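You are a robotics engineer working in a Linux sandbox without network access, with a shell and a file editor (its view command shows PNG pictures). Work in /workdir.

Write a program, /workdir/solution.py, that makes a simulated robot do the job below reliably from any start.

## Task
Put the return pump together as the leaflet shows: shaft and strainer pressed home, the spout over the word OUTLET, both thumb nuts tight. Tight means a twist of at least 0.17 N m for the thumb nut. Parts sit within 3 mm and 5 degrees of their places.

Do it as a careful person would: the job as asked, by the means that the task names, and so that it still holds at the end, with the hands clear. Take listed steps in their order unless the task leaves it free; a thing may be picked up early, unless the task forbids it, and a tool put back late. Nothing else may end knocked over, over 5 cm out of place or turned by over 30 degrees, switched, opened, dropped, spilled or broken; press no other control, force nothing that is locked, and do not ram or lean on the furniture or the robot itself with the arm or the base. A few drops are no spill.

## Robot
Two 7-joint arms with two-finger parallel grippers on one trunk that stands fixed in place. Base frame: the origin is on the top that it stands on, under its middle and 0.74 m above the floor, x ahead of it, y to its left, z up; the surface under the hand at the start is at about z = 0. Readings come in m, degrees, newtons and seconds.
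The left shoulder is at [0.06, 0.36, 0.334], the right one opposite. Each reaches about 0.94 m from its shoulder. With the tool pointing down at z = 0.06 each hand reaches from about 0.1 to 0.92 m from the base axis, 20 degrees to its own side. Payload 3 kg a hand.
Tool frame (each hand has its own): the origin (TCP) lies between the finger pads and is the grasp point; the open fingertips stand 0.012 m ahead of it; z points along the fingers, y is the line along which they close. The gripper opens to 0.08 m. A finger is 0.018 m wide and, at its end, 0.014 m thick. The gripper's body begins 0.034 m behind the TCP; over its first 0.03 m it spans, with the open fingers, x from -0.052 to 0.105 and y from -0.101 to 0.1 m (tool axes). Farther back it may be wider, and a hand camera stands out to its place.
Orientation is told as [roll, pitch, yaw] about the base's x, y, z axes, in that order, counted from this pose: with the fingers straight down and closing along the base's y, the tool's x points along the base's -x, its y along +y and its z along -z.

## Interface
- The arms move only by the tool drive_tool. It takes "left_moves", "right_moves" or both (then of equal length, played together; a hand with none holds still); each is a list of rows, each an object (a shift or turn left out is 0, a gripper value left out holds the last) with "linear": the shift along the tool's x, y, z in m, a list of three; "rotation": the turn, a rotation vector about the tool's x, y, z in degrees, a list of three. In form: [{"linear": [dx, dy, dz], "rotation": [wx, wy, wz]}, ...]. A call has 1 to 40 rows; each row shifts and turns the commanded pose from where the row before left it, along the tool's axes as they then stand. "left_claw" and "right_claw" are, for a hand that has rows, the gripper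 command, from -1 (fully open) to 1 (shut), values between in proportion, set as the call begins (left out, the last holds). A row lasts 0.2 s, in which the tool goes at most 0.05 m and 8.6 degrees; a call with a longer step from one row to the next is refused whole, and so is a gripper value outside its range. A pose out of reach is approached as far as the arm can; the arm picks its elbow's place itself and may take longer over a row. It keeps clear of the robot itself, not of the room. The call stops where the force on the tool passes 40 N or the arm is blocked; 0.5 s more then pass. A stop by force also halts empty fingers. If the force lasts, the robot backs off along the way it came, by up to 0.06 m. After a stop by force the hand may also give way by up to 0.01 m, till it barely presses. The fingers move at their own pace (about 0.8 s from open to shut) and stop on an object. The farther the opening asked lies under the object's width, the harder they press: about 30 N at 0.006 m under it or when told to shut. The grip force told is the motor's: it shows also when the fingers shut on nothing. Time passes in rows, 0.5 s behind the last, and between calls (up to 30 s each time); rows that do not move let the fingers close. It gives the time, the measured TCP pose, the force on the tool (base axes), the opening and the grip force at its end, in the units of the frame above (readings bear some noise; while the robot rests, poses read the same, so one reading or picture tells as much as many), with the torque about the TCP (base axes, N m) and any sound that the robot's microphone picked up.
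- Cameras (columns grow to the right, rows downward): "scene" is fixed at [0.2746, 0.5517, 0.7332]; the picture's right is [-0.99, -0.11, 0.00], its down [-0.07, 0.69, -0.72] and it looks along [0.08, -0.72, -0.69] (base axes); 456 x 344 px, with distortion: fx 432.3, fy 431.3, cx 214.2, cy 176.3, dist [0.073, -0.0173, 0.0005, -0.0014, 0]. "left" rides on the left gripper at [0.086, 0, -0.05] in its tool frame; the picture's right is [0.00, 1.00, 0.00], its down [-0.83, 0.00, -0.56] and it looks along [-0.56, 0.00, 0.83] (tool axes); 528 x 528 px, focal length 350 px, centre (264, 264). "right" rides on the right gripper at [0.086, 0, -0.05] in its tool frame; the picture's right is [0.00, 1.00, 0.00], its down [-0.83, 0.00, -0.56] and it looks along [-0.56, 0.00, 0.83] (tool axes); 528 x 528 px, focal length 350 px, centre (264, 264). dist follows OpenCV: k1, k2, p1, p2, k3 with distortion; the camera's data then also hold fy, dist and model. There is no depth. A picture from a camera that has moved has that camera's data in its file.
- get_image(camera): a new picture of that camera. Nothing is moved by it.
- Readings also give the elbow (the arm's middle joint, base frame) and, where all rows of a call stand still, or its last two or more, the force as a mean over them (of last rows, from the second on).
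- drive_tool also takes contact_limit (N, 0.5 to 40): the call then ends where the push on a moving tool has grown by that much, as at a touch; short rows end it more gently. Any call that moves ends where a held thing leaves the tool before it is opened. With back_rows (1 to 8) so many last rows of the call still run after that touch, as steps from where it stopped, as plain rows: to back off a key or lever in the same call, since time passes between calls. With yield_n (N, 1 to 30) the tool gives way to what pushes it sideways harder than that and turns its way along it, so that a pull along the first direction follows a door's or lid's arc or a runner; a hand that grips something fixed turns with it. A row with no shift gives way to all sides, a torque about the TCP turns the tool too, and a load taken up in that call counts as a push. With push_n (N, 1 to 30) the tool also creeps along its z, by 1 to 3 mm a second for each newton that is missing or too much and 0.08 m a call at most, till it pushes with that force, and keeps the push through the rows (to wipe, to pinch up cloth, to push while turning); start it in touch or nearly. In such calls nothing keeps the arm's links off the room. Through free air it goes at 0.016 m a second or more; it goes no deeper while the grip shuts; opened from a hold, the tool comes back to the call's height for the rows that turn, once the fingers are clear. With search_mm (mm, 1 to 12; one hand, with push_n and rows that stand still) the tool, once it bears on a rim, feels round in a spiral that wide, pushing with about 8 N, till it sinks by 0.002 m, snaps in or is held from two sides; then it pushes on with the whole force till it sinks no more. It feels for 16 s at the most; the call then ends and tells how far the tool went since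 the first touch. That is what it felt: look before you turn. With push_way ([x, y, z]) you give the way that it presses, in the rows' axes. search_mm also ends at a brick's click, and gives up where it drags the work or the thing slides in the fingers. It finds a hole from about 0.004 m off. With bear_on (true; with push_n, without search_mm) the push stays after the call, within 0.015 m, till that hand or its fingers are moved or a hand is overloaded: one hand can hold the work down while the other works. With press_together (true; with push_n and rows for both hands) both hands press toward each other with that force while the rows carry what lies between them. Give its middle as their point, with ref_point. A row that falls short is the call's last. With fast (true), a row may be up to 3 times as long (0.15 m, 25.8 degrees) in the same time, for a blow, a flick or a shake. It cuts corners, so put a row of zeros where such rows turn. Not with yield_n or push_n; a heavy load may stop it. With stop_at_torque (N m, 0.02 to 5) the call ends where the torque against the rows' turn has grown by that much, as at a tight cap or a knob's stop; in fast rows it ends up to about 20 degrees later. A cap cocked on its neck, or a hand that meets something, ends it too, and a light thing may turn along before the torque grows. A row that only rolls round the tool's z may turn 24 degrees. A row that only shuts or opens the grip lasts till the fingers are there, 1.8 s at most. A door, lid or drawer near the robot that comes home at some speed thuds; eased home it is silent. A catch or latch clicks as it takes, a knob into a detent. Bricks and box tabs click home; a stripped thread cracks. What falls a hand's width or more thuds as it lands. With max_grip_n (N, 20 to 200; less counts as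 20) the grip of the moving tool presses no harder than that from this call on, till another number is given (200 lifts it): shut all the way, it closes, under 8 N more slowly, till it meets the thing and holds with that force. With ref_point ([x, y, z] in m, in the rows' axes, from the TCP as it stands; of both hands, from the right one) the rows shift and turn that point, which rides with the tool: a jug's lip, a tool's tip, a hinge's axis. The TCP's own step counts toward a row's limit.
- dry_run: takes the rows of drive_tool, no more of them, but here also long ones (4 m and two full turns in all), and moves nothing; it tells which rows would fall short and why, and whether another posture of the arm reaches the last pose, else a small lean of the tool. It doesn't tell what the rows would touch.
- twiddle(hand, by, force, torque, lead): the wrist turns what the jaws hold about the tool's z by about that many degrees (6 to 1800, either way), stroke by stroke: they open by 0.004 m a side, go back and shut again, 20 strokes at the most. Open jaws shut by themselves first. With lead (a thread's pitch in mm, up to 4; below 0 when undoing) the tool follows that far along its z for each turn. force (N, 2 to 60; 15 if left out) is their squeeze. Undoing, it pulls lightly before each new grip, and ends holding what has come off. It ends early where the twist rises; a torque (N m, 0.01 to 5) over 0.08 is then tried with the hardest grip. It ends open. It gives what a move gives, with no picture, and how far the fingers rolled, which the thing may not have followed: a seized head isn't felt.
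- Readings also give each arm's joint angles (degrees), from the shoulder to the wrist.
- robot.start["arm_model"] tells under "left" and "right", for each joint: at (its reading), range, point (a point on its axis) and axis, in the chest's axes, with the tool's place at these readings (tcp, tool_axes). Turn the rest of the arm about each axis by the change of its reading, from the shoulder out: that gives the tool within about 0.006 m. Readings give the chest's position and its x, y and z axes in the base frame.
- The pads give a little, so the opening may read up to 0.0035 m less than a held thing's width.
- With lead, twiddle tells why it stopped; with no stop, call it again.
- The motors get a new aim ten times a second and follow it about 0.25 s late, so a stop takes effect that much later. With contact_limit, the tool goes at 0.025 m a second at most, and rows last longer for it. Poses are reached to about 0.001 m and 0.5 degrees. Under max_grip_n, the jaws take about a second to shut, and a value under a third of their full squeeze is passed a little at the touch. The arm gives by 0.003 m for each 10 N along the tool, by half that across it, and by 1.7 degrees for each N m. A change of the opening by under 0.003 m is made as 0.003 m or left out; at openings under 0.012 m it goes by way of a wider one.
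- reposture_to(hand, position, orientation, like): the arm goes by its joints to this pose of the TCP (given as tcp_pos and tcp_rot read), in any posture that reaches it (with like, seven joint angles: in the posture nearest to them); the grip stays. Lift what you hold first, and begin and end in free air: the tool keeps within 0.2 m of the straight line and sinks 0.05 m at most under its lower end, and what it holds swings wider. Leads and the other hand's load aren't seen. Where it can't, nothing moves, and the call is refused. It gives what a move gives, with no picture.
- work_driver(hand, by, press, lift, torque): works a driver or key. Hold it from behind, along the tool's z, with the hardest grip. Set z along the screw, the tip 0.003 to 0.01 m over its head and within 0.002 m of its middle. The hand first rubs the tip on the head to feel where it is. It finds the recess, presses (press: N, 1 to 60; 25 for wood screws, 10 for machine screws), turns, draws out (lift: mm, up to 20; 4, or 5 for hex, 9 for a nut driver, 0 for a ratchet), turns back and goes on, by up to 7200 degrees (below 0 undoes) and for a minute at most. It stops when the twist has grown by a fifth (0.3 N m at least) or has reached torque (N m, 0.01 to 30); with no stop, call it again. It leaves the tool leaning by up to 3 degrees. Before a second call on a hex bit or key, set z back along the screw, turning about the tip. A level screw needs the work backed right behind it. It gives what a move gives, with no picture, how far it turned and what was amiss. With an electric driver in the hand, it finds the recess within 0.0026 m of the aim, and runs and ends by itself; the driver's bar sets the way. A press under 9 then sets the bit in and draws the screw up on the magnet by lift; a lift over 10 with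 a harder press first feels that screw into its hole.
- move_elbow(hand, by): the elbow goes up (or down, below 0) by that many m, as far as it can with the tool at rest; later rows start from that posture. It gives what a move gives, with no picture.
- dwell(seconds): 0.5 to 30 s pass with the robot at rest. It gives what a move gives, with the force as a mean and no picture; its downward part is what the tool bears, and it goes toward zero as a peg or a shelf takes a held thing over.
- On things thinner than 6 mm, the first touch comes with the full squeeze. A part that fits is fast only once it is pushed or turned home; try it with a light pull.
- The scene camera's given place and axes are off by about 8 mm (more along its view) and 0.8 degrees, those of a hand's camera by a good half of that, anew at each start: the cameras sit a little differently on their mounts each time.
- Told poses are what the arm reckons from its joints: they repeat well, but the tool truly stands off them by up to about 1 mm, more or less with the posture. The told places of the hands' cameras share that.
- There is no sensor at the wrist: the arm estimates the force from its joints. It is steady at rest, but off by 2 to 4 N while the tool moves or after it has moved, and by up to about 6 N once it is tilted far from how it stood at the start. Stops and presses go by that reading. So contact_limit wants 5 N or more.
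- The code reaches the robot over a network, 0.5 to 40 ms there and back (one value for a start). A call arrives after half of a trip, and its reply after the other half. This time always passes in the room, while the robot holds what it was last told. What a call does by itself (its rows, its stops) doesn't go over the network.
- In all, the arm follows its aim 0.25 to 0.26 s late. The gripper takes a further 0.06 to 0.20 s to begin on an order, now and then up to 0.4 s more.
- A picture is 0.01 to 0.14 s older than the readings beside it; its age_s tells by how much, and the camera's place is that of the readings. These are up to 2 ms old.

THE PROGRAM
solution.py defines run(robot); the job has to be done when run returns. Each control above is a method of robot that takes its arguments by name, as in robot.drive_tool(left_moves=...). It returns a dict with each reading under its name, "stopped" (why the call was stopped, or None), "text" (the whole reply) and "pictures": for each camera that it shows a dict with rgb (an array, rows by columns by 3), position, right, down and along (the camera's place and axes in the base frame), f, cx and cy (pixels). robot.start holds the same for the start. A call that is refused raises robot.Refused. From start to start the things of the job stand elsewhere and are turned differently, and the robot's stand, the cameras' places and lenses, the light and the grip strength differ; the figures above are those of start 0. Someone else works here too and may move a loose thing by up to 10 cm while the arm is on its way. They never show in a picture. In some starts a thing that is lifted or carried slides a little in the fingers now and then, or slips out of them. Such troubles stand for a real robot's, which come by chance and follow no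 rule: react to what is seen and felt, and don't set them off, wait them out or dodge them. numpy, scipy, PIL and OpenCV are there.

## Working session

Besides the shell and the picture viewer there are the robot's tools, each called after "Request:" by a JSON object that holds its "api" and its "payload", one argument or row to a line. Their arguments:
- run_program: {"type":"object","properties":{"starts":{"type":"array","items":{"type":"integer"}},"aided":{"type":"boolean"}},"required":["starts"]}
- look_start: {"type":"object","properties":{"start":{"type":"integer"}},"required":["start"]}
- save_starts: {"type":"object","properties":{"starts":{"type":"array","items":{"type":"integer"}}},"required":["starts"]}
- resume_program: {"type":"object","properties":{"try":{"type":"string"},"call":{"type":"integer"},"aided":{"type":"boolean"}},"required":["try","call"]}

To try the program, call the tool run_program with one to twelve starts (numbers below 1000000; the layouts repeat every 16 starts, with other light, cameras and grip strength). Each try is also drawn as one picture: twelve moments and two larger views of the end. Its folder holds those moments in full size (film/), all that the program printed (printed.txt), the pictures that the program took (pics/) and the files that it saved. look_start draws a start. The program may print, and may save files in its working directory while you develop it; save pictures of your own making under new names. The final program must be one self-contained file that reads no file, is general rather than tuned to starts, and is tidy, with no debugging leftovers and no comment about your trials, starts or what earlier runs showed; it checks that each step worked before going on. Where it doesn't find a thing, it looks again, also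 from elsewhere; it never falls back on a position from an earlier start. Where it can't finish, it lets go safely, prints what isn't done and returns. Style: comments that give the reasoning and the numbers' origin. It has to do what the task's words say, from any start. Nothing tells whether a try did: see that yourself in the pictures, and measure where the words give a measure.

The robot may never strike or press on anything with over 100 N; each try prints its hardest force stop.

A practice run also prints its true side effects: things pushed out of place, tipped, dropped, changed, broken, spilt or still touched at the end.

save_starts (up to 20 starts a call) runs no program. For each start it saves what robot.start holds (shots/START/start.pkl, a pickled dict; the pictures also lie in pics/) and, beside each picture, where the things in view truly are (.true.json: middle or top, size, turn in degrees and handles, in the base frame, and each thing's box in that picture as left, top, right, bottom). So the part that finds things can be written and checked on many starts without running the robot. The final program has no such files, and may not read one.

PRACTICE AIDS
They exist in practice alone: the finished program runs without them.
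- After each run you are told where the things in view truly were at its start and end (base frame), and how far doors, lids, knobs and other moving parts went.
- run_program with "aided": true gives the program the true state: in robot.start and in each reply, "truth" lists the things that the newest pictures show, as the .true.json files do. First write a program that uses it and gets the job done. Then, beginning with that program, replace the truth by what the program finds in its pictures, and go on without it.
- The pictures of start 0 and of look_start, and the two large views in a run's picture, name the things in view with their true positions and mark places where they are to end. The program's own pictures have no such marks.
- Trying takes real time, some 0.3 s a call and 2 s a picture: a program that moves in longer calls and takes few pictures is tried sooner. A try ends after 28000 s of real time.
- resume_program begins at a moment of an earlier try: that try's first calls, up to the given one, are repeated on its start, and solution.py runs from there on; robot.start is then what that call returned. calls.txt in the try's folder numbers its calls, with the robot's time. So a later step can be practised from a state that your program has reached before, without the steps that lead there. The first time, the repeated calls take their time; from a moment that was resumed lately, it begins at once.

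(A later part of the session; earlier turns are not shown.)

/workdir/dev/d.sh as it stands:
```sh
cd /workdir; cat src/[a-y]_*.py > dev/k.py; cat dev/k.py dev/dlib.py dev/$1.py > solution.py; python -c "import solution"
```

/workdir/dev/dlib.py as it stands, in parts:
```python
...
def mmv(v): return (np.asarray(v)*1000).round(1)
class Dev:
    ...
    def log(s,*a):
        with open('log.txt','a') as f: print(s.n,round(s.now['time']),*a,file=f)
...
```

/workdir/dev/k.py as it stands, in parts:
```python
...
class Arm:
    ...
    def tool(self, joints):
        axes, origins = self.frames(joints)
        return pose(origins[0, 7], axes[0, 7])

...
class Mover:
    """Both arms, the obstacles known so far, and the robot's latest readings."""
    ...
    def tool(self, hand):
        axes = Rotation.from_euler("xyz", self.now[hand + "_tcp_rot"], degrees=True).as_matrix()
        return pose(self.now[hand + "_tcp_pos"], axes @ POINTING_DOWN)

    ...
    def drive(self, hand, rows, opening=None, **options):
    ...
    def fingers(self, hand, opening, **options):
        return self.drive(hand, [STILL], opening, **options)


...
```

```bash
cd /workdir && cat > dev/lg.sh <<'E'
# compact log: lg.sh RUN [from-regex] [n]
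grep -v -E "    (run|press|enter) |^ +(File|[~^]|self\.|m\.|return|raise|for )" runs/$1/log.txt | sed -e 's/np.float64//; s/array//; s/  */ /g; s/first thumb nut/nut1/; s/second thumb nut/nut2/; s/ tilt/ t/g; s/true-est/err/' | awk -v p="${2:-CHECKPOINT look}" '$0~p{f=1} f' | head -${3:-200} | cut -c1-${4:-170}
E
sh dev/lg.sh 038_start1 | grep -v refit; grep -A22 "inhand.* est \[29.* z \[0.1[34]" runs/038_start1/log.txt | tail -32 | cut -c1-130
```

```text
88 122 CHECKPOINT look cpu 36
88 122 PLAN shaft [146.4 253.2 50.4] ((2.3), 'right', 'tilt', 30, 'camera down', 'w', 6, '', ([290.1, -20.4, 29.1]))
100 166 shut right 0.005 [147.1 253.7 90.6]
103 170 TAKE gap 0.005
109 177 inhand 1 0.86 est [289.9 -19.8 143.1] t 0.1 | err [ 0.1 -0.2 0.9] t 0 z [0.103, 0.185] moved(tool) [-0.6 -0.2 0.2] [-0. -0.2 0. ] pump [1.1 0.2 0.6] shot 20
120 198 inhand 2 0.86 est [290.3 -20. 143.2] t 0.4 | err [-0.3 -0. 0.8] t 0 z [0.103, 0.185] moved(tool) [-0.5 -0.2 0.3] [-0. -0.5 0. ] pump [1.1 0.2 0.6] shot 21
124 212 ENTER True level 37.8 off [0.1 0.3]
132 223 PRESS True level 29.0
137 227 onpump shaft 1 0.95 [ 0.1 -0.1 -0.2] est [290.1 -20.6 69.9] t 0.2 | err [-0.1 0.6 1.1] t 0 z [0.03, 0.112] shot 22
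137 227 CHECKPOINT 0 cpu 40
137 227 PLAN impeller [459. 158. 32.6] ((1.3), 'left', 'tilt', 0, 'camera down', 'w', 38, '', ([290.1, -20.4, 42.6]))
151 254 shut left 0.0363 [459.2 157.7 62.2]
154 258 TAKE gap 0.0363
161 265 inhand 1 0.77 est [290.2 -20.6 155.5] t 0.1 | err [-0.2 0.6 0.5] t 0 z [0.123, 0.189] moved(tool) [-0.2 -0.1 -0.3] [-0. 0.1 0. ] pump [-0.3 0.1 -0. ] shot 25
169 276 ENTER False level 109.5 off [-0.2 -0.4]
170 278 left [289.7 -19.7 184.9] F ('inst', [-0.8, -0.1, -1.5]) T -0.06 gap 0.0363 pop 
171 278 inhand 1 0.75 est [289.5 -20.2 155.6] t 0.1 | err [0.5 1.2 0.4] t 0 z [0.123, 0.189] moved(tool) [-0.4 -0. 0. ] [ 0. -0.2 -0. ] pump [-0.4 0. 0.1] shot 26
181 295 inhand 2 0.76 est [289.5 -20. 155.8] t 0.1 | err [0.5 1. 0.2] t 0 z [0.122, 0.189] moved(tool) [-0. 0.1 -0.2] [-0. -0.1 -0. ] pump [-0.4 0. 0.1] shot 27
187 304 ENTER True level 108.2 off [ 0.4 -0.3]
209 344 PRESS True level 42.2
214 349 onpump impeller 1 0.95 [-0.2 0.1 -0.3] est [290.3 -20.5 74.9] t 0.7 | err [-0.3 0.5 0.1] t 0 z [0.042, 0.108] shot 28
214 349 CHECKPOINT 1 cpu 46
214 349 PLAN seal ring [120.9 163.7 20.4] ((3.4), 'right', 'tilt', 15, 'camera up', 'w', 5, '', ([290.1, -20.4, 112.6]))
228 381 shut right 0.005 [116.1 138.9 27.5]
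231 384 TAKE gap 0.005
241 393 inhand 1 0.89 est [291.6 -21. 126.5] t 0.1 | err [-0.6 0. 1.5] t 0 z [0.125, 0.13] moved(tool) [ 0.7 -1.2 0.8] [-0. -0.1 -0. ] pump [ 0.7 -0.3 0.3] shot 31
245 399 ENTER True level 113.8 off [-0.3 -0.4]
250 402 onpump seal ring 1 0.96 [0.7 0.6 0.3] est [290.7 -21.1 86. ] t 0.1 | err [0.3 0.1 0. ] t 0 z [0.084, 0.088] shot 32
250 402 CHECKPOINT 2 cpu 53
250 402 PLAN cover [ 391.7 -161.2 20.8] ((0.7), 'left', 'tilt', 0, 'camera down', 'w', 29, '', ([290.1, -20.4, 87.6]))
266 431 shut left 0.0 [ 377.4 -168.5 38.2]
267 432 TAKE gap 0.0468
267 432 TROUBLE cover the fingers did not get hold of it ['take', 'take']
269 434 PLAN cover [ 391.7 -161.4 20.6] ((0.7), 'left', 'tilt', 0, 'camera down', 'w', 29, '', ([290.1, -20.4, 87.6]))
272 437 spot cover est [ 353.8 -198. 20.7] t 0.0 | err [0.2 0. 0.3] t 0 z [0.0, 0.042]
272 437 PLAN cover [ 353.8 -198. 20.7] ((0.7), 'left', 'tilt', 0, 'camera down', 'w', 29, '', ([290.1, -20.4, 87.6]))
282 450 shut left 0.0273 [ 339. -203.8 37.2]
285 454 TAKE gap 0.0273
296 464 inhand 1 0.81 est [274.7 -20.7 134.3] t 0.2 | err [0.3 0.7 0.7] t 0 z [0.114, 0.156] moved(tool) [ 0.3 0. -0.2] [-0.2 0. -0.6] pump [-0.4 0. -0.1] shot 38
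300 472 ENTER True level 89.1 off [ 0.2 -0.1]
304 478 PRESS True level 88.2
309 482 onpump cover 1 0.9 [0.2 0.7 0.8] est [274.7 -20.6 109.2] t 0.2 | err [-0.7 -0.4 -0.2] t 0 z [0.088, 0.13] shot 39
309 482 CHECKPOINT 3 cpu 56
309 482 PLAN nut1 [ 398.9 -494.5 12.8] ((3.9), 'right', 'tilt', 60, 'camera down', 'w', 25, '', ([290.1, 25.6, 98.6]))
322 506 shut right 0.0239 [ 390.7 -486.1 15.5]
325 510 TAKE gap 0.0239
340 530 inhand 1 0.7 est [291.2 25.5 132.5] t 0.7 | err [-1.2 0.5 0.5] t 1 z [0.114, 0.151] moved(tool) [-1.3 0.7 -0.2] [-0.1 -0.5 0.1] pump [ 0.2 -0. 0.3] shot 42
344 536 ENTER True level 99.3 off [0.4 0.3]
345 537 PRESS True level 99.3
350 541 onpump nut1 1 0.72 [ 0.3 -0. -0.4] est [290.2 25. 116.4] t 1.2 | err [-0.2 1. 0.6] t 0 z [0.099, 0.135] shot 43
350 541 CHECKPOINT 4 cpu 58
434 683 onpump nut1 1 0.81 [-0.7 -0.2 0.3] est [289.8 26.4 111.6] t 0.3 | err [ 0.2 -0.4 0.4] t 0 z [0.094, 0.13] shot 45
434 683 CHECKPOINT 4d cpu 59
434 683 PLAN nut2 [ 248.6 -340.6 12.8] ((1.7), 'left', 'tilt', 105, 'camera down', 'w', 25, 'relay', ([ 337. , -347. , 12.8]))
449 716 shut left 0.0239 [ 239.6 -349.3 14.6]
452 719 TAKE gap 0.0239
469 738 spot nut2 est [ 329.2 -335.4 11.5] t 75.9 | err [-0.2 0.4 -0.5] t 77 z [-0.008, 0.029]
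469 738 PLAN nut2 [ 329.2 -335.4 11.5] ((1.8), 'left', 'tilt', 45, 'camera down', 'w', 25, '', ([290.2, -66.4, 98.6]))
479 751 shut left 0.0232 [ 321.4 -326.9 15.8]
482 755 TAKE gap 0.0232
492 765 inhand 1 0.79 est [290.4 -66.6 130.9] t 0.4 | err [-0.4 0.6 0.1] t 1 z [0.113, 0.15] moved(tool) [0.1 0. 0.6] [-0. -0.5 0. ] pump [0.1 0. 0.1] shot 51
497 772 ENTER True level 99.3 off [-0. -0.2]
499 774 PRESS True level 99.3
504 778 onpump nut2 1 0.79 [0.5 0.2 0.9] est [290.3 -66.5 117.7] t 1.2 | err [-0.3 0.5 -0.7] t 0 z [0.099, 0.135] shot 52
504 778 CHECKPOINT 5 cpu 65
588 913 onpump nut2 1 0.77 [-0.1 0.1 0.4] est [290.4 -66.5 111.7] t 0.8 | err [-0.4 0.5 0.3] t 0 z [0.094, 0.13] shot 54
588 913 CHECKPOINT 5d cpu 66
588 913 PLAN strainer [ 225.5 -225.5 17.6] ((2.1), 'left', 'tilt', 105, 'camera up', 'w', 36, 'relay', ([ 208.3, -240. , 17.8]))
597 928 shut left 0.0347 [ 214.6 -221. 17.2]
600 931 TAKE gap 0.0347
617 950 PLAN strainer [ 229.6 -238.1 17.6] ((2.7), 'left', 'tilt', 60, 'camera down', 'w', 36, '', ([290.1, -20.4, 111.1]))
627 964 shut left 0.035 [ 239.8 -237.9 17.7]
630 968 TAKE gap 0.035
643 980 inhand 1 0.76 est [289.6 -21. 162.6] t 1.2 | err [1.4 0. 0.4] t 1 z [0.14, 0.185] moved(tool) [0.2 0.1 0.4] [ 0.2 0.8 -0.4] pump [-0. -0.2 0.5] shot 60
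647 987 ENTER True level 123.2 off [-0.1 0. ]
650 994 PRESS True level 115.8
655 998 onpump strainer 1 0.73 [-0.4 0.9 1.5] est [291. -19.9 134.4] t 0.2 | err [ 0. -0.1 3.6] t 0 z [0.116, 0.16] shot 61
655 998 CHECKPOINT 6 cpu 71
```

View /workdir/runs/038_start1/film.png

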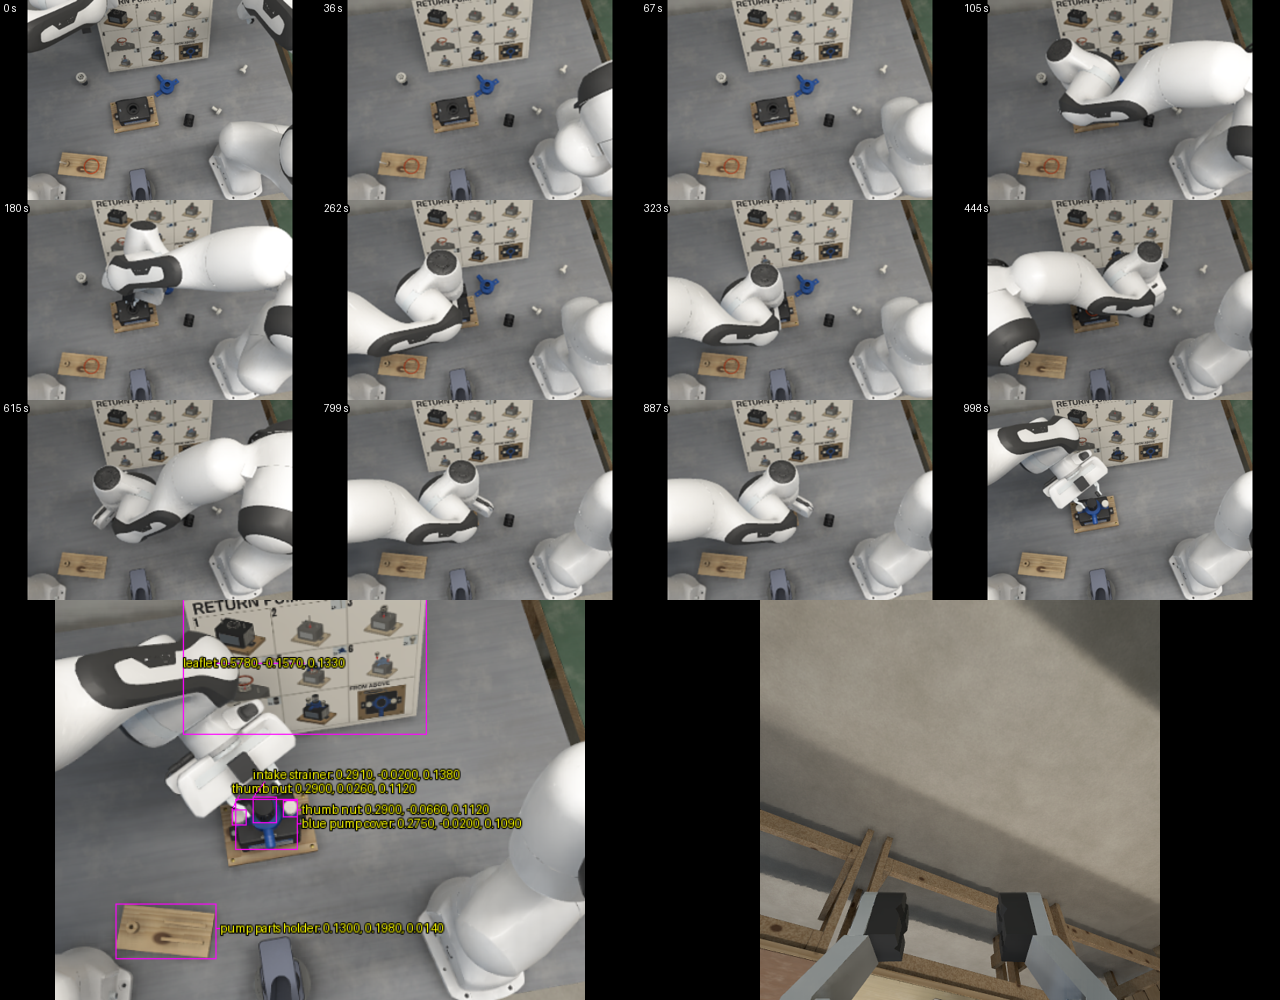

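```bash
cd /workdir && f(){ awk -v a=$2 -v b=$3 '$1>=a&&$1<=b' runs/$1/log.txt | sed -e 's/  */ /g' | cut -c1-${4:-150}; }; f 038_start1 162 190; f 038_start1 203 209; f 038_start1 341 345;  f 038_start1 360 376; f 038_start1 644 650
```

```text
162 266 enter left [290.4 -20.4 184.9] F ('inst', [-0.7, -0.3, 1.3]) T 0.08 gap 0.0363 
163 268 enter left [290. -19.8 176.7] F [-0.9, -1.1, 0.23] T 0.16 gap 0.0363 
164 269 enter left [290.1 -19.8 176.8] F ('inst', [-0.8, -1.2, 0.1]) T 0.16 gap 0.0363 
165 271 enter left [290. -20.4 170.9] F ('inst', [-2.3, 0.8, 3.6]) T 0.14 gap 0.0363 stopped in row 6 (left hand): the force on the tool changed by as
166 272 enter left [290. -20.4 170.9] F [-2.16, 0.87, 3.57] T 0.13 gap 0.0363 
167 273 enter left [290. -20.5 170.9] F [-2.46, 1.23, 5.86] T 0.14 gap 0.0363 
168 275 enter left [290. -20.5 170.9] F [-2.45, 1.23, 6.02] T 0.14 gap 0.0363 
169 276 enter left [289.8 -20.3 170.8] F [-2.03, 0.86, 9.51] T 0.13 gap 0.0363 
169 276 ENTER False level 109.5 off [-0.2 -0.4]
170 278 left [289.7 -19.7 184.9] F ('inst', [-0.8, -0.1, -1.5]) T -0.06 gap 0.0363 pop 
171 278 inhand 1 0.75 est [289.5 -20.2 155.6] tilt 0.1 | true-est [0.5 1.2 0.4] tilt 0 z [0.123, 0.189] moved(tool) [-0.4 -0. 0. ] [ 0. -0.2 -0. ] pum
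181 295 inhand 2 0.76 est [289.5 -20. 155.8] tilt 0.1 | true-est [0.5 1. 0.2] tilt 0 z [0.122, 0.189] moved(tool) [-0. 0.1 -0.2] [-0. -0.1 -0. ] pump 
182 296 enter left [289.8 -19.6 184.8] F ('inst', [-1.0, 1.4, -0.8]) T 0.0 gap 0.0363 
183 298 enter left [289.8 -19.9 177.2] F [-0.87, -1.25, 1.65] T -0.01 gap 0.0363 
184 299 enter left [289.8 -19.9 176.8] F ('inst', [-1.0, -1.2, 1.5]) T -0.01 gap 0.0363 
185 302 enter left [290.1 -20.5 171.4] F [-1.27, 0.45, 7.44] T -0.08 gap 0.0363 
186 303 enter left [290.2 -19.9 170.3] F [-1.0, 0.51, 7.62] T -0.04 gap 0.0363 
187 304 enter left [290.2 -20.4 169.4] F [-1.16, 0.29, 7.92] T -0.03 gap 0.0363 
187 304 ENTER True level 108.2 off [ 0.4 -0.3]
188 306 press left [290.8 -21.8 166.6] F [-1.83, -0.39, 12.35] T 0.02 gap 0.036 
189 308 press left [290.1 -20.9 162. ] F [-2.17, 0.82, 14.97] T 0.08 gap 0.036 snap 
190 311 press left [290.2 -21.2 157. ] F [-2.07, 0.63, 15.71] T 0.09 gap 0.036 
203 336 press left [289.9 -20.9 106.9] F [-0.86, 1.25, 15.21] T 0.12 gap 0.036 
204 337 press left [290. -20.7 106.5] F [-1.08, -0.37, 15.33] T 0.12 gap 0.036 
205 339 press left [290.1 -20.6 105.1] F [0.05, -0.33, 14.83] T 0.13 gap 0.036 
206 340 press left [290.2 -20.9 103.7] F [-0.57, 0.04, 14.61] T 0.08 gap 0.036 
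207 341 press left [290.3 -20.7 103.5] F [-1.17, -1.71, 15.23] T 0.1 gap 0.036 
208 343 press left [290.3 -20.7 103.5] F [-1.84, -1.19, 18.35] T 0.02 gap 0.036 
209 344 press left [290.3 -20.7 103.4] F [-2.37, -0.36, 21.06] T 0.1 gap 0.036 
209 344 PRESS True level 42.2
341 531 enter right [289.6 29.1 143.4] F ('inst', [-1.5, 0.7, 0.5]) T 0.27 gap 0.0239 
342 533 enter right [289.4 28.6 134.5] F [-1.0, 0.76, 1.9] T 0.23 gap 0.0239 
343 534 enter right [289.4 28.7 134.5] F ('inst', [-1.1, 0.7, 1.9]) T 0.24 gap 0.0239 
344 536 enter right [289.9 29.1 128. ] F [-0.2, 0.18, 5.29] T 0.24 gap 0.0239 
344 536 ENTER True level 99.3 off [0.4 0.3]
345 537 press right [289.9 29.2 128. ] F [-1.2, -0.83, 9.31] T 0.24 gap 0.0239 
345 537 PRESS True level 99.3
360 556 run right [291.6 24.3 131.3] F [-1.35, 1.13, 0.67] T 0.11 gap 0.0236 
361 558 run right [288.5 24.7 131. ] F ('inst', [-7.4, 3.9, -1.0]) T 0.04 gap 0.0236 
362 559 run right [288.4 24.8 131. ] F [0.4, 2.04, -1.15] T 0.04 gap 0.0335 
363 562 run right [290.9 24.2 131.2] F ('inst', [-0.9, 1.4, -0.3]) T 0.08 gap 0.0335 
364 563 run right [291.6 24.9 131.2] F [0.1, 2.64, -0.2] T 0.07 gap 0.0239 
365 565 run right [288.6 24.9 131.1] F ('inst', [-8.5, 2.8, 2.1]) T 0.03 gap 0.0239 
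366 566 run right [288.5 24.9 131.1] F [0.49, 0.87, 1.08] T 0.0 gap 0.0341 
367 569 run right [291.3 24.3 131. ] F ('inst', [0.0, 3.2, 0.7]) T 0.06 gap 0.0341 
368 570 run right [291.6 24.7 131.2] F [0.96, 4.34, 1.13] T 0.03 gap 0.0236 
369 572 run right [288.6 24.8 131.2] F ('inst', [-8.9, 1.7, 1.4]) T 0.01 gap 0.0236 
370 573 run right [288.5 24.9 131.2] F [0.28, -0.32, 0.08] T 0.02 gap 0.0335 
371 576 run right [291. 24.3 131.1] F ('inst', [-1.2, 0.8, 1.4]) T 0.13 gap 0.0335 
372 578 run right [291.4 24.9 131.2] F [-0.76, 2.64, 1.56] T -0.01 gap 0.0236 
373 579 run right [288.6 25. 131.2] F ('inst', [-8.1, 1.3, 2.5]) T 0.06 gap 0.0236 
374 580 run right [288.6 25. 131.1] F [0.55, -0.26, 1.38] T 0.04 gap 0.0335 
375 584 run right [290.9 24.7 131.5] F ('inst', [-1.0, 1.4, 1.4]) T -0.11 gap 0.0335 
376 584 run right [291.1 25.1 131.6] F [-0.36, 2.09, 1.47] T -0.2 gap 0.0239 
644 982 enter left [291.1 -19.7 173.5] F ('inst', [-3.0, -1.2, -0.8]) T 0.09 gap 0.035 
645 984 enter left [290.6 -19.9 166.8] F [-1.52, -1.42, 0.44] T -0.03 gap 0.035 
646 985 enter left [290.7 -19.9 166.8] F [-1.47, -1.49, 0.36] T -0.03 gap 0.035 
647 987 enter left [290.5 -19.9 155.8] F [-2.0, -0.32, -1.07] T 0.12 gap 0.035 
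647 987 ENTER True level 123.2 off [-0.1 0. ]
648 990 press left [290.5 -19.9 150.4] F [-2.74, 0.53, 0.14] T 0.23 gap 0.035 
649 992 press left [290.9 -20.2 149.3] F [-4.97, 3.04, 14.27] T 0.26 gap 0.035 
650 994 press left [290.4 -20.3 148.4] F [-6.31, 4.29, 21.55] T 0.24 gap 0.035 snap 
650 994 PRESS True level 115.8
```

```bash
cd /workdir && sh dev/lg.sh 038_start5 "CHECKPOINT 0" 200 | grep -v -E "refit (cover|nut|strainer|seal)" | cut -c1-150 | awk 'NR<=24 || /TROUBLE|PLAN|held thing|spot|thud|onpump|CHECK|Trouble/' | head -70; tail -22 runs/038_start5/log.txt | grep -E "^ +(self|m\.)|run |ENTER|onpump" | cut -c1-150
```

```text
142 233 CHECKPOINT 0 cpu 41
142 233 PLAN impeller [354.8 257. 32.8] ((1.4), 'right', 'tilt', 0, 'camera up', 'w', 38, '', ([291.2, 29.8, 43.1]))
148 244 refit impeller 0.73 est [354.3 256.3 33. ] t 0.0 | err [-1.3 -0.3 0. ] t 0 z [0.0, 0.066] shot 23
151 245 refit impeller 0.73 est [354.2 256.2 33.3] t 0.0 | err [-1.2 -0.2 -0.3] t 0 z [0.0, 0.066] shot 24
153 251 shut right 0.0374 [354.1 256.3 63. ]
156 255 right [354.1 256.2 156.4] F ('inst', [-0.3, 1.0, 2.1]) T -0.15 gap 0.0 stopped in row 9 (right hand): the held thing left the tool; the comman
156 255 TAKE gap 0.0
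156 255 TROUBLE impeller the right hand did not arrive: stopped in row 9 (right hand): the held thing left the tool; the commanded pose is now the mea
159 258 onpump impeller 1 0.0 [ 0. 0. -0.] est [291.2 29.8 75.6] t 0.0 | err [ 55.8 238.2 -59.6] t 82 z [-0.014, 0.046] shot 25
159 258 spot impeller False
162 261 onpump impeller 2 0.0 [ 0. 0. -0.] est [291.2 29.8 75.6] t 0.0 | err [ 55.8 238.2 -59.6] t 82 z [-0.014, 0.046] shot 26
162 261 spot impeller False
165 265 onpump impeller 3 0.0 [ 0. 0. -0.] est [291.2 29.8 75.6] t 0.0 | err [ 55.8 238.2 -59.6] t 82 z [-0.014, 0.046] shot 27
165 265 spot impeller False
204 317 spot impeller False
204 317 TROUBLE impeller the impeller was not found ['find']
210 326 onpump impeller 1 0.0 [ 0. 0. -0.] est [291.2 29.8 75.6] t 0.0 | err [ 55.8 238.2 -59.6] t 82 z [-0.014, 0.046] shot 37
210 326 spot impeller False
213 330 onpump impeller 2 0.0 [ 0. 0. -0.] est [291.2 29.8 75.6] t 0.0 | err [ 55.8 238.2 -59.6] t 82 z [-0.014, 0.046] shot 38
213 330 spot impeller False
216 334 onpump impeller 3 0.0 [ 0. 0. -0.] est [291.2 29.8 75.6] t 0.0 | err [ 55.8 238.2 -59.6] t 82 z [-0.014, 0.046] shot 39
216 334 spot impeller False
257 387 spot impeller False
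257 387 TROUBLE impeller the impeller was not found ['find']
262 396 onpump impeller 1 0.0 [-0. 0. 0.] est [291.2 29.8 76.6] t 0.0 | err [ 55.8 238.2 -60.6] t 82 z [-0.014, 0.046] shot 49
262 396 spot impeller False
265 400 onpump impeller 2 0.16 [ 0. -0. -0.1] est [291.2 29.8 76.5] t 0.2 | err [ 55.8 238.2 -60.5] t 82 z [-0.014, 0.046] shot 50
265 400 spot impeller False
268 404 onpump impeller 3 0.0 [ 0. -0. 0.1] est [291.2 29.7 76.7] t 0.2 | err [ 55.8 238.3 -60.7] t 82 z [-0.014, 0.046] shot 51
268 404 spot impeller False
307 454 spot impeller False
307 454 TROUBLE impeller the impeller was not found ['find']
311 461 onpump impeller 1 0.0 [ 0. 0. -0.] est [291.2 29.8 75.6] t 0.0 | err [ 55.8 238.2 -59.6] t 82 z [-0.014, 0.046] shot 61
311 461 spot impeller False
314 464 onpump impeller 2 0.0 [ 0. 0. -0.] est [291.2 29.8 75.6] t 0.0 | err [ 55.8 238.2 -59.6] t 82 z [-0.014, 0.046] shot 62
314 464 spot impeller False
317 468 onpump impeller 3 0.0 [ 0. 0. -0.] est [291.2 29.8 75.6] t 0.0 | err [ 55.8 238.2 -59.6] t 82 z [-0.014, 0.046] shot 63
317 468 spot impeller False
357 518 spot impeller False
357 518 TROUBLE impeller the impeller was not found ['find']
362 528 onpump impeller 1 0.11 [ 0. 0. -0.1] est [291.2 29.9 79.5] t 0.2 | err [ 55.8 238.1 -63.5] t 82 z [-0.014, 0.046] shot 73
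362 528 spot impeller False
365 531 onpump impeller 2 0.11 [ 0. 0. -0.1] est [291.2 29.9 79.5] t 0.2 | err [ 55.8 238.1 -63.5] t 82 z [-0.014, 0.046] shot 74
365 531 spot impeller False
368 535 onpump impeller 3 0.11 [ 0. 0. -0.1] est [291.2 29.9 79.5] t 0.2 | err [ 55.8 238.1 -63.5] t 82 z [-0.014, 0.046] shot 75
368 535 spot impeller False
408 587 spot impeller False
408 587 TROUBLE impeller the impeller was not found ['find']
412 594 onpump impeller 1 0.0 [ 0. 0. -0.] est [291.2 29.8 75.6] t 0.0 | err [ 55.8 238.2 -59.6] t 82 z [-0.014, 0.046] shot 85
412 594 spot impeller False
415 598 onpump impeller 2 0.0 [ 0. 0. -0.] est [291.2 29.8 75.6] t 0.0 | err [ 55.8 238.2 -59.6] t 82 z [-0.014, 0.046] shot 86
415 598 spot impeller False
418 602 onpump impeller 3 0.0 [ 0. 0. -0.] est [291.2 29.8 75.6] t 0.0 | err [ 55.8 238.2 -59.6] t 82 z [-0.014, 0.046] shot 87
418 602 spot impeller False
459 658 spot impeller False
459 658 TROUBLE impeller the impeller was not found ['find']
462 664 onpump impeller 1 0.0 [ 0. 0. -0.] est [291.2 29.8 75.6] t 0.0 | err [ 55.8 238.2 -59.6] t 82 z [-0.014, 0.046] shot 97
462 664 spot impeller False
467 670 onpump impeller 2 0.0 [-0. 0. -0.] est [291.2 29.8 75.6] t 0.0 | err [ 55.8 238.2 -59.6] t 82 z [-0.014, 0.046] shot 98
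467 670 spot impeller est [347.4 267.6 16.9] t 82.3 | err [-0.4 0.4 -0.9] t 82 z [-0.014, 0.046]
467 670 PLAN impeller [347.4 267.6 16.9] ((2.0), 'right', 'tilt', 45, 'camera down', 'w', 38, 'relay', ([380., 270., 0.]))
496 714 PLAN impeller [381. 271.1 33.3] ((1.4), 'right', 'tilt', 0, 'camera up', 'w', 38, '', ([291.2, 29.8, 43.1]))
577 851 onpump impeller 1 0.96 [ 0.4 -0.2 2.5] est [291. 29.9 78.1] t 0.9 | err [-1. 0.1 -0.1] t 1 z [0.044, 0.111] shot 107
577 851 CHECKPOINT 1 cpu 123
577 851 PLAN seal ring [216.3 320.4 20. ] ((3.6), 'right', 'tilt', 15, 'camera down', 'w', 5, '', ([291.2, 29.8, 113.1]))
609 892 onpump seal ring 1 0.96 [0.1 0.6 0.2] est [291.8 29.7 86.2] t 0.2 | err [-0.8 0.3 -0.2] t 0 z [0.084, 0.088] shot 111
609 892 CHECKPOINT 2 cpu 129
609 892 PLAN cover [438.3 -24. 21.1] ((0.7), 'left', 'tilt', 0, 'camera down', 'w', 29, '', ([291.2, 29.8, 88.1]))
622 912 spot cover est [462.9 73.2 20.9] t 0.0 | err [-0.9 -0.2 0.1] t 0 z [0.0, 0.042]
624 914 PLAN cover [462.9 73.2 20.9] ((0.9), 'left', 'tilt', 0, 'camera down', 'w', 29, '', ([291.2, 29.8, 88.1]))
1007 1486     run right [291.  -16.7 131.9] F [0.16, 0.22, 1.41] T 0.05 gap 0.0234   
1008 1488     run right [289.3 -16.6 131.6] F ('inst', [-5.4, -0.3, 3.8]) T 0.06 gap 0.0234   
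1009 1489     run right [289.3 -16.6 131.6] F [0.9, 0.31, 1.82] T 0.04 gap 0.0342   
1010 1491     run right [291.6 -16.6 131.3] F ('inst', [-0.5, 0.7, 2.8]) T 0.02 gap 0.0342   
1012 1493     run right [290.5 -16.7 191.9] F ('inst', [0.0, 1.9, 0.0]) T 0.01 gap 0.0342   
    self.withdraw(hand, [nut.name], rise=STAND_OFF)
    self.glide(hand, *way, step=0.012)
```

```bash
cd /workdir && tail -32 runs/038_start7/log.txt | grep -v "[~^]$" | cut -c1-150 | grep -v File; sh dev/lg.sh 038_start9 "CHECKPOINT look" 34
```

```text
432 701     run right [288.7 124.9 132.5] F [-1.4, -1.23, -0.06] T 0.06 gap 0.0343   
433 704     run right [289.5 123.9 132.5] F ('inst', [-0.7, -1.8, -2.0]) T -0.06 gap 0.0343   
434 705     run right [290.5 125.1 132.7] F [0.94, 0.81, -2.02] T -0.05 gap 0.0232   
435 707     run right [289.1 125.2 132.6] F ('inst', [-1.6, 2.5, 0.0]) T 0.0 gap 0.0232   
436 708     run right [289.2 125.2 132.5] F [0.24, -1.82, 0.04] T 0.01 gap 0.0342   
437 711     run right [289.5 124.  132.5] F ('inst', [-1.4, -1.0, 0.5]) T -0.03 gap 0.0342   
438 712     run right [290.8 125.1 132.7] F [0.12, 1.2, 0.58] T -0.02 gap 0.0236   
439 714     run right [288.7 125.  132.4] F ('inst', [-1.4, 2.0, -1.0]) T 0.04 gap 0.0234   
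440 715     run right [288.6 125.  132.3] F [0.02, -2.11, -0.97] T 0.06 gap 0.0345   
441 718     run right [289.1 124.1 132.7] F ('inst', [0.6, -2.6, -1.0]) T 0.08 gap 0.0345   
442 719     run right [290.4 125.1 132.8] F [2.82, 0.54, -1.06] T 0.0 gap 0.0234   
443 721     run right [289.  125.2 132.5] F ('inst', [-0.3, 2.4, -0.1]) T -0.01 gap 0.0234   
444 722     run right [288.9 125.2 132.5] F [0.91, -1.78, -0.06] T 0.01 gap 0.0343   
445 724     run right [289.9 124.1 132.6] F ('inst', [-1.0, -3.2, -1.1]) T 0.01 gap 0.0343   
447 726     run right [288.9 123.9 192.8] F ('inst', [-0.8, -1.4, -1.8]) T -0.11 gap 0.0343   
447 726 Traceback (most recent call last):
    if p in m.nuts: m.run_down(p,0.0935); m.checkpoint(f'{k}d')
    try: return super().run_down(*a)
    self.withdraw(hand, [nut.name], rise=STAND_OFF)
    self.glide(hand, *way, step=0.012)
    raise Trouble(f"the {hand} hand did not arrive: {reply['stopped'] or 'out of reach'}")
<run_path>.Trouble: the right hand did not arrive: out of reach

92 130 CHECKPOINT look cpu 35
92 130 PLAN shaft [143.9 167.4 50.7] ((2.5), 'right', 'tilt', 30, 'camera up', 'w', 6, '', ([ 288.8, -222. , 29.9]))
97 164 refit shaft 0.95 est [143.9 166.3 50.7] t 0.0 | err [0.1 1.7 0.3] t 0 z [0.01, 0.092] shot 18
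97 164 refit seal ring 0.97 est [165.4 75.6 20.8] t 0.0 | err [0.6 1.4 0.2] t 0 z [0.019, 0.023] shot 18
100 166 refit shaft 0.97 est [143.7 166.2 50.7] t 0.0 | err [0.3 1.8 0.3] t 0 z [0.01, 0.092] shot 19
102 172 shut right 0.005 [143.4 166.6 90.3]
105 176 TAKE gap 0.005
111 184 inhand 1 0.88 est [ 285.7 -223.8 135.6] t 8.4 | err [4.3 2.8 7.4] t 0 z [0.102, 0.184] moved(tool) [-5.8 -0.5 4.5] [ 0.2 -8.5 0.1] pump [-0.1 0.5 0.3] shot 20
119 200 inhand 2 0.88 est [ 288.7 -222. 143.2] t 0.5 | err [ 1.3 1. -0.2] t 0 z [0.102, 0.184] moved(tool) [-0.2 -0.7 -0.4] [ 0.2 -0.4 0.1] pump [-0.1 0.5 0.3] shot 21
123 213 ENTER True level 35.5 off [0. 0.4]
130 223 PRESS True level 29.3
135 227 onpump shaft 1 1.0 [0.1 0.1 0.1] est [ 289. -222.1 71. ] t 0.2 | err [1. 2.1 0. ] t 0 z [0.03, 0.112] shot 22
135 227 CHECKPOINT 0 cpu 41
135 227 PLAN impeller [ 116.8 -134.3 32.8] ((1.4), 'left', 'tilt', 0, 'camera down', 'w', 38, '', ([ 288.8, -222. , 43.4]))
144 247 refit impeller 0.49 est [ 117.8 -135.3 32.9] t 0.0 | err [0.2 1.3 0.1] t 0 z [0.0, 0.066] shot 23
147 248 refit impeller 0.37 est [ 118. -135.5 33. ] t 0.0 | err [-0. 1.5 -0. ] t 0 z [0.0, 0.066] shot 24
149 254 shut left 0.0368 [ 118.6 -135.3 62.9]
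152 258 TAKE gap 0.0368
161 266 inhand 1 0.78 est [ 289.7 -222.1 157.4] t 0.5 | err [-0.7 1.1 -1.4] t 1 z [0.123, 0.19] moved(tool) [ 0.2 -0.5 -0.5] [ 0.5 0.1 -0. ] pump [1.6 1.9 0.5] shot 25
167 276 ENTER False level 109.4 off [ 0. -1.1]
169 278 inhand 1 0.82 est [ 290.9 -221.7 156.9] t 0.4 | err [ 0.1 0.7 -0.9] t 1 z [0.123, 0.189] moved(tool) [0.2 0.2 0.5] [-0.2 0.1 0. ] pump [1.5 1.9 0.3] shot 26
178 293 inhand 2 0.77 est [ 291.1 -221.2 157.2] t 0.6 | err [-0.1 0.2 -1.2] t 0 z [0.123, 0.189] moved(tool) [0.6 0.1 0.4] [-0.2 0.2 0. ] pump [1.5 1.9 0.3] shot 27
184 318 ENTER True level 102.4 off [-3.9 -1.7]
193 334 PRESS False level 89.9
194 338 left [ 282.8 -224.3 180.9] F ('inst', [0.4, 0.7, -2.3]) T 0.06 gap 0.036 pop 
194 338 TROUBLE impeller the left hand did not arrive: out of reach ['mount', 'glide']
196 340 TROUBLE impeller the left hand did not arrive: out of reach ['mount', 'carry', 'go', 'travel', 'leg', 'glide']
198 341 TROUBLE impeller the left hand did not arrive: out of reach ['mount', 'carry', 'glide']
200 345 TROUBLE(rec) impeller the left hand did not arrive: out of reach ['put_aside', 'set_down', 'carry', 'go', 'travel', 'leg', 'glide']
202 348 TROUBLE(rec) impeller the left hand did not arrive: out of reach ['put_aside', 'set_down', 'carry', 'go', 'travel', 'leg', 'glide']
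204 350 TROUBLE(rec) impeller the left hand did not arrive: out of reach ['put_aside', 'set_down', 'carry', 'go', 'travel', 'leg', 'glide']
206 353 TROUBLE(rec) impeller the left hand did not arrive: out of reach ['put_aside', 'set_down', 'carry', 'go', 'travel', 'leg', 'glide']
208 355 TROUBLE(rec) impeller the left hand did not arrive: out of reach ['put_aside', 'set_down', 'carry', 'go', 'travel', 'leg', 'glide']
210 358 TROUBLE(rec) impeller the left hand did not arrive: out of reach ['put_aside', 'set_down', 'carry', 'go', 'travel', 'leg', 'glide']
```

```bash
cd /workdir && f(){ awk -v a=$2 -v b=$3 '$1>=a&&$1<=b' runs/$1/log.txt | sed -e 's/  */ /g' | cut -c1-${4:-120}; }; f 038_start9 179 194 | grep -v inhand; cat > dev/x6.py <<'E'
def run(robot):
    m=Mover(robot); h='left'
    z=lambda t:print(t,mmv(m.tool(h)[:3,3]))
    m.drive(h,[{"linear":[0,0,-0.01],"rotation":[0,0,0]}]); z('start')
    for k in range(4): m.drive(h,[{"linear":[0,0,-0.00004],"rotation":[0,0,0]}]*40)
    z('tiny 6.4 up')
    for k in range(8): m.drive(h,[{"linear":[0,0,-0.00008],"rotation":[0,0,(-1)**k*6]}]*10)
    z('tiny+roll 6.4 up')
    for k in range(8): m.drive(h,[{"linear":[0,0,-0.00002],"rotation":[0,0,(-1)**k*2]}]*40)
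    z('tiny+roll 6.4 up')
    for k in range(16):
        m.drive(h,[{"linear":[0,0,-0.0004],"rotation":[0,0,0]}]); r=m.fingers(h,0.02+0.02*(k%2))
    z('small+fingers 6.4 up'); print(r['text'][-500:])
    for k in range(16):
        m.drive(h,[{"linear":[0,0,-0.0004],"rotation":[0,0,0]}]); r=m.drive(h,[{"linear":[0,0,0],"rotation":[0,0,(-1)**k*20]}]*2)
    z('small+fast roll 6.4 up'); print(r['text'][-300:])
E
sh dev/d.sh x6
```

```text
179 294 enter left [ 290.5 -220.9 186.9] F ('inst', [0.6, 0.3, -1.2]) T -0.02 gap 0.0366 
180 297 enter left [ 291.1 -220.4 179. ] F [0.49, 0.45, -1.35] T 0.23 gap 0.0366 
181 298 enter left [ 290.4 -221. 178.5] F ('inst', [0.2, 1.2, -1.8]) T 0.11 gap 0.0366 
182 300 enter left [ 290.4 -221.5 172.1] F [-0.27, 1.91, 3.53] T 0.03 gap 0.0364 
183 301 enter left [ 290.1 -221.4 172.1] F [0.81, 1.49, 5.88] T 0.17 gap 0.0364 
184 318 enter left [ 286.3 -222.2 164.9] F [0.18, 0.55, 6.6] T -0.09 gap 0.036 4, 124.9, -0.4, 70.1, 0.5]|right_elbow: [
184 318 ENTER True level 102.4 off [-3.9 -1.7]
185 320 press left [ 286.1 -222.7 164.6] F [6.81, -0.05, 12.89] T -0.03 gap 0.036 
186 322 press left [ 285.7 -223.4 160.7] F [4.45, -0.13, 16.8] T 0.05 gap 0.036 
187 324 press left [ 285.8 -224. 158.6] F [3.44, 1.21, 20.69] T 0.16 gap 0.036 
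188 326 press left [ 285.9 -224.2 158.1] F [3.74, 0.43, 24.53] T 0.15 gap 0.036 
189 328 press left [ 286.2 -224.3 157.8] F [3.7, 1.71, 27.78] T 0.18 gap 0.036 
190 329 press left [ 286. -224.4 155.4] F [3.39, 1.84, 27.99] T 0.2 gap 0.0358 
191 331 press left [ 286.1 -224.4 153.8] F [2.99, 2.43, 28.01] T 0.06 gap 0.036 
192 332 press left [ 286.3 -224.4 153.2] F [2.64, 2.88, 29.66] T 0.08 gap 0.036 
193 334 press left [ 286.4 -224.6 152.4] F [2.38, 3.58, 31.46] T 0.08 gap 0.036 
193 334 PRESS False level 89.9
194 338 left [ 282.8 -224.3 180.9] F ('inst', [0.4, 0.7, -2.3]) T 0.06 gap 0.036 pop 
194 338 TROUBLE impeller the left hand did not arrive: out of reach ['mount', 'glide']
```

Request:
{"api": "run_program", "payload": {
  "starts": [0],
  "aided": true
}}

```text
start 0: the program ran to its end; ended at 177 s after 85 calls; force stops 0; side effects: none; picture: runs/039_start0/film.png
truly, at the start (base frame, m): impeller middle [0.296, 0.044, 0.033], turned -42.0 degrees; orange seal ring middle [0.145, 0.077, 0.021], turned -74.0 degrees; blue pump cover middle [0.142, -0.193, 0.021], turned 61.0 degrees; ceramic shaft middle [0.119, 0.166, 0.051], turned -74.0 degrees; thumb nut middle [0.285, -0.353, 0.013], turned 62.0 degrees; thumb nut middle [0.237, -0.427, 0.013], turned 158.0 degrees; intake strainer middle [0.447, -0.345, 0.018], turned 138.0 degrees; leaflet middle [0.577, -0.037, 0.133], turned -106.0 degrees
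truly, at the end (base frame, m): impeller middle [0.296, 0.044, 0.033], turned -42.0 degrees; orange seal ring middle [0.145, 0.077, 0.021], turned -74.0 degrees; blue pump cover middle [0.142, -0.193, 0.021], turned 61.0 degrees; ceramic shaft middle [0.119, 0.166, 0.051], turned -74.0 degrees; thumb nut middle [0.285, -0.353, 0.013], turned 62.0 degrees; thumb nut middle [0.237, -0.427, 0.013], turned 158.0 degrees; intake strainer middle [0.447, -0.345, 0.018], turned 138.0 degrees; leaflet middle [0.577, -0.037, 0.133], turned -106.0 degrees
start [552.2 -91.8 363.3]
tiny 6.4 up [552.2 -91.8 363.2]
tiny+roll 6.4 up [551.9 -91.8 372. ]
tiny+roll 6.4 up [552.5 -91.4 371. ]
small+fingers 6.4 up [551.8 -91.7 377.9]
0.238, 0.6019]
right_tcp_pos: [0.4346, -0.4998, 0.2882]
right_tcp_rot: [0.0, 0.0, 0.0]
right_force: [-0.1, 0.0, -0.2]
right_mean force: [-0.09, 0.06, -0.16]
right_torque: [0.0, 0.0, -0.01]
right_finger_gap: 0.08
right_grasp_force: 0.0
right_joint angles: [-21.7, -22.7, 1.2, 149.2, 0.5, 53.5, -21.0]
right_elbow: [0.0179, -0.3409, 0.6571]
left joints allow a turn about the tool's z of: [260.0, -80.0]
chest position: [0.0, 0.0, 0.3339]
chest axes: [[1.0, 0.0, 0.0], [0.0, 1.0, 0.0], [0.0, 0.0, 1.0]]
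small+fast roll 6.4 up [552.5 -91.5 384.4]
r_gap: 0.08
right_grasp_force: 0.1
right_joint angles: [-21.7, -22.7, 1.2, 149.2, 0.5, 53.5, -21.0]
right_elbow: [0.0179, -0.3409, 0.6571]
left joints allow a turn about the tool's z of: [260.0, -80.0]
chest position: [0.0, 0.0, 0.3339]
chest axes: [[1.0, 0.0, 0.0], [0.0, 1.0, 0.0], [0.0, 0.0, 1.0]]
```

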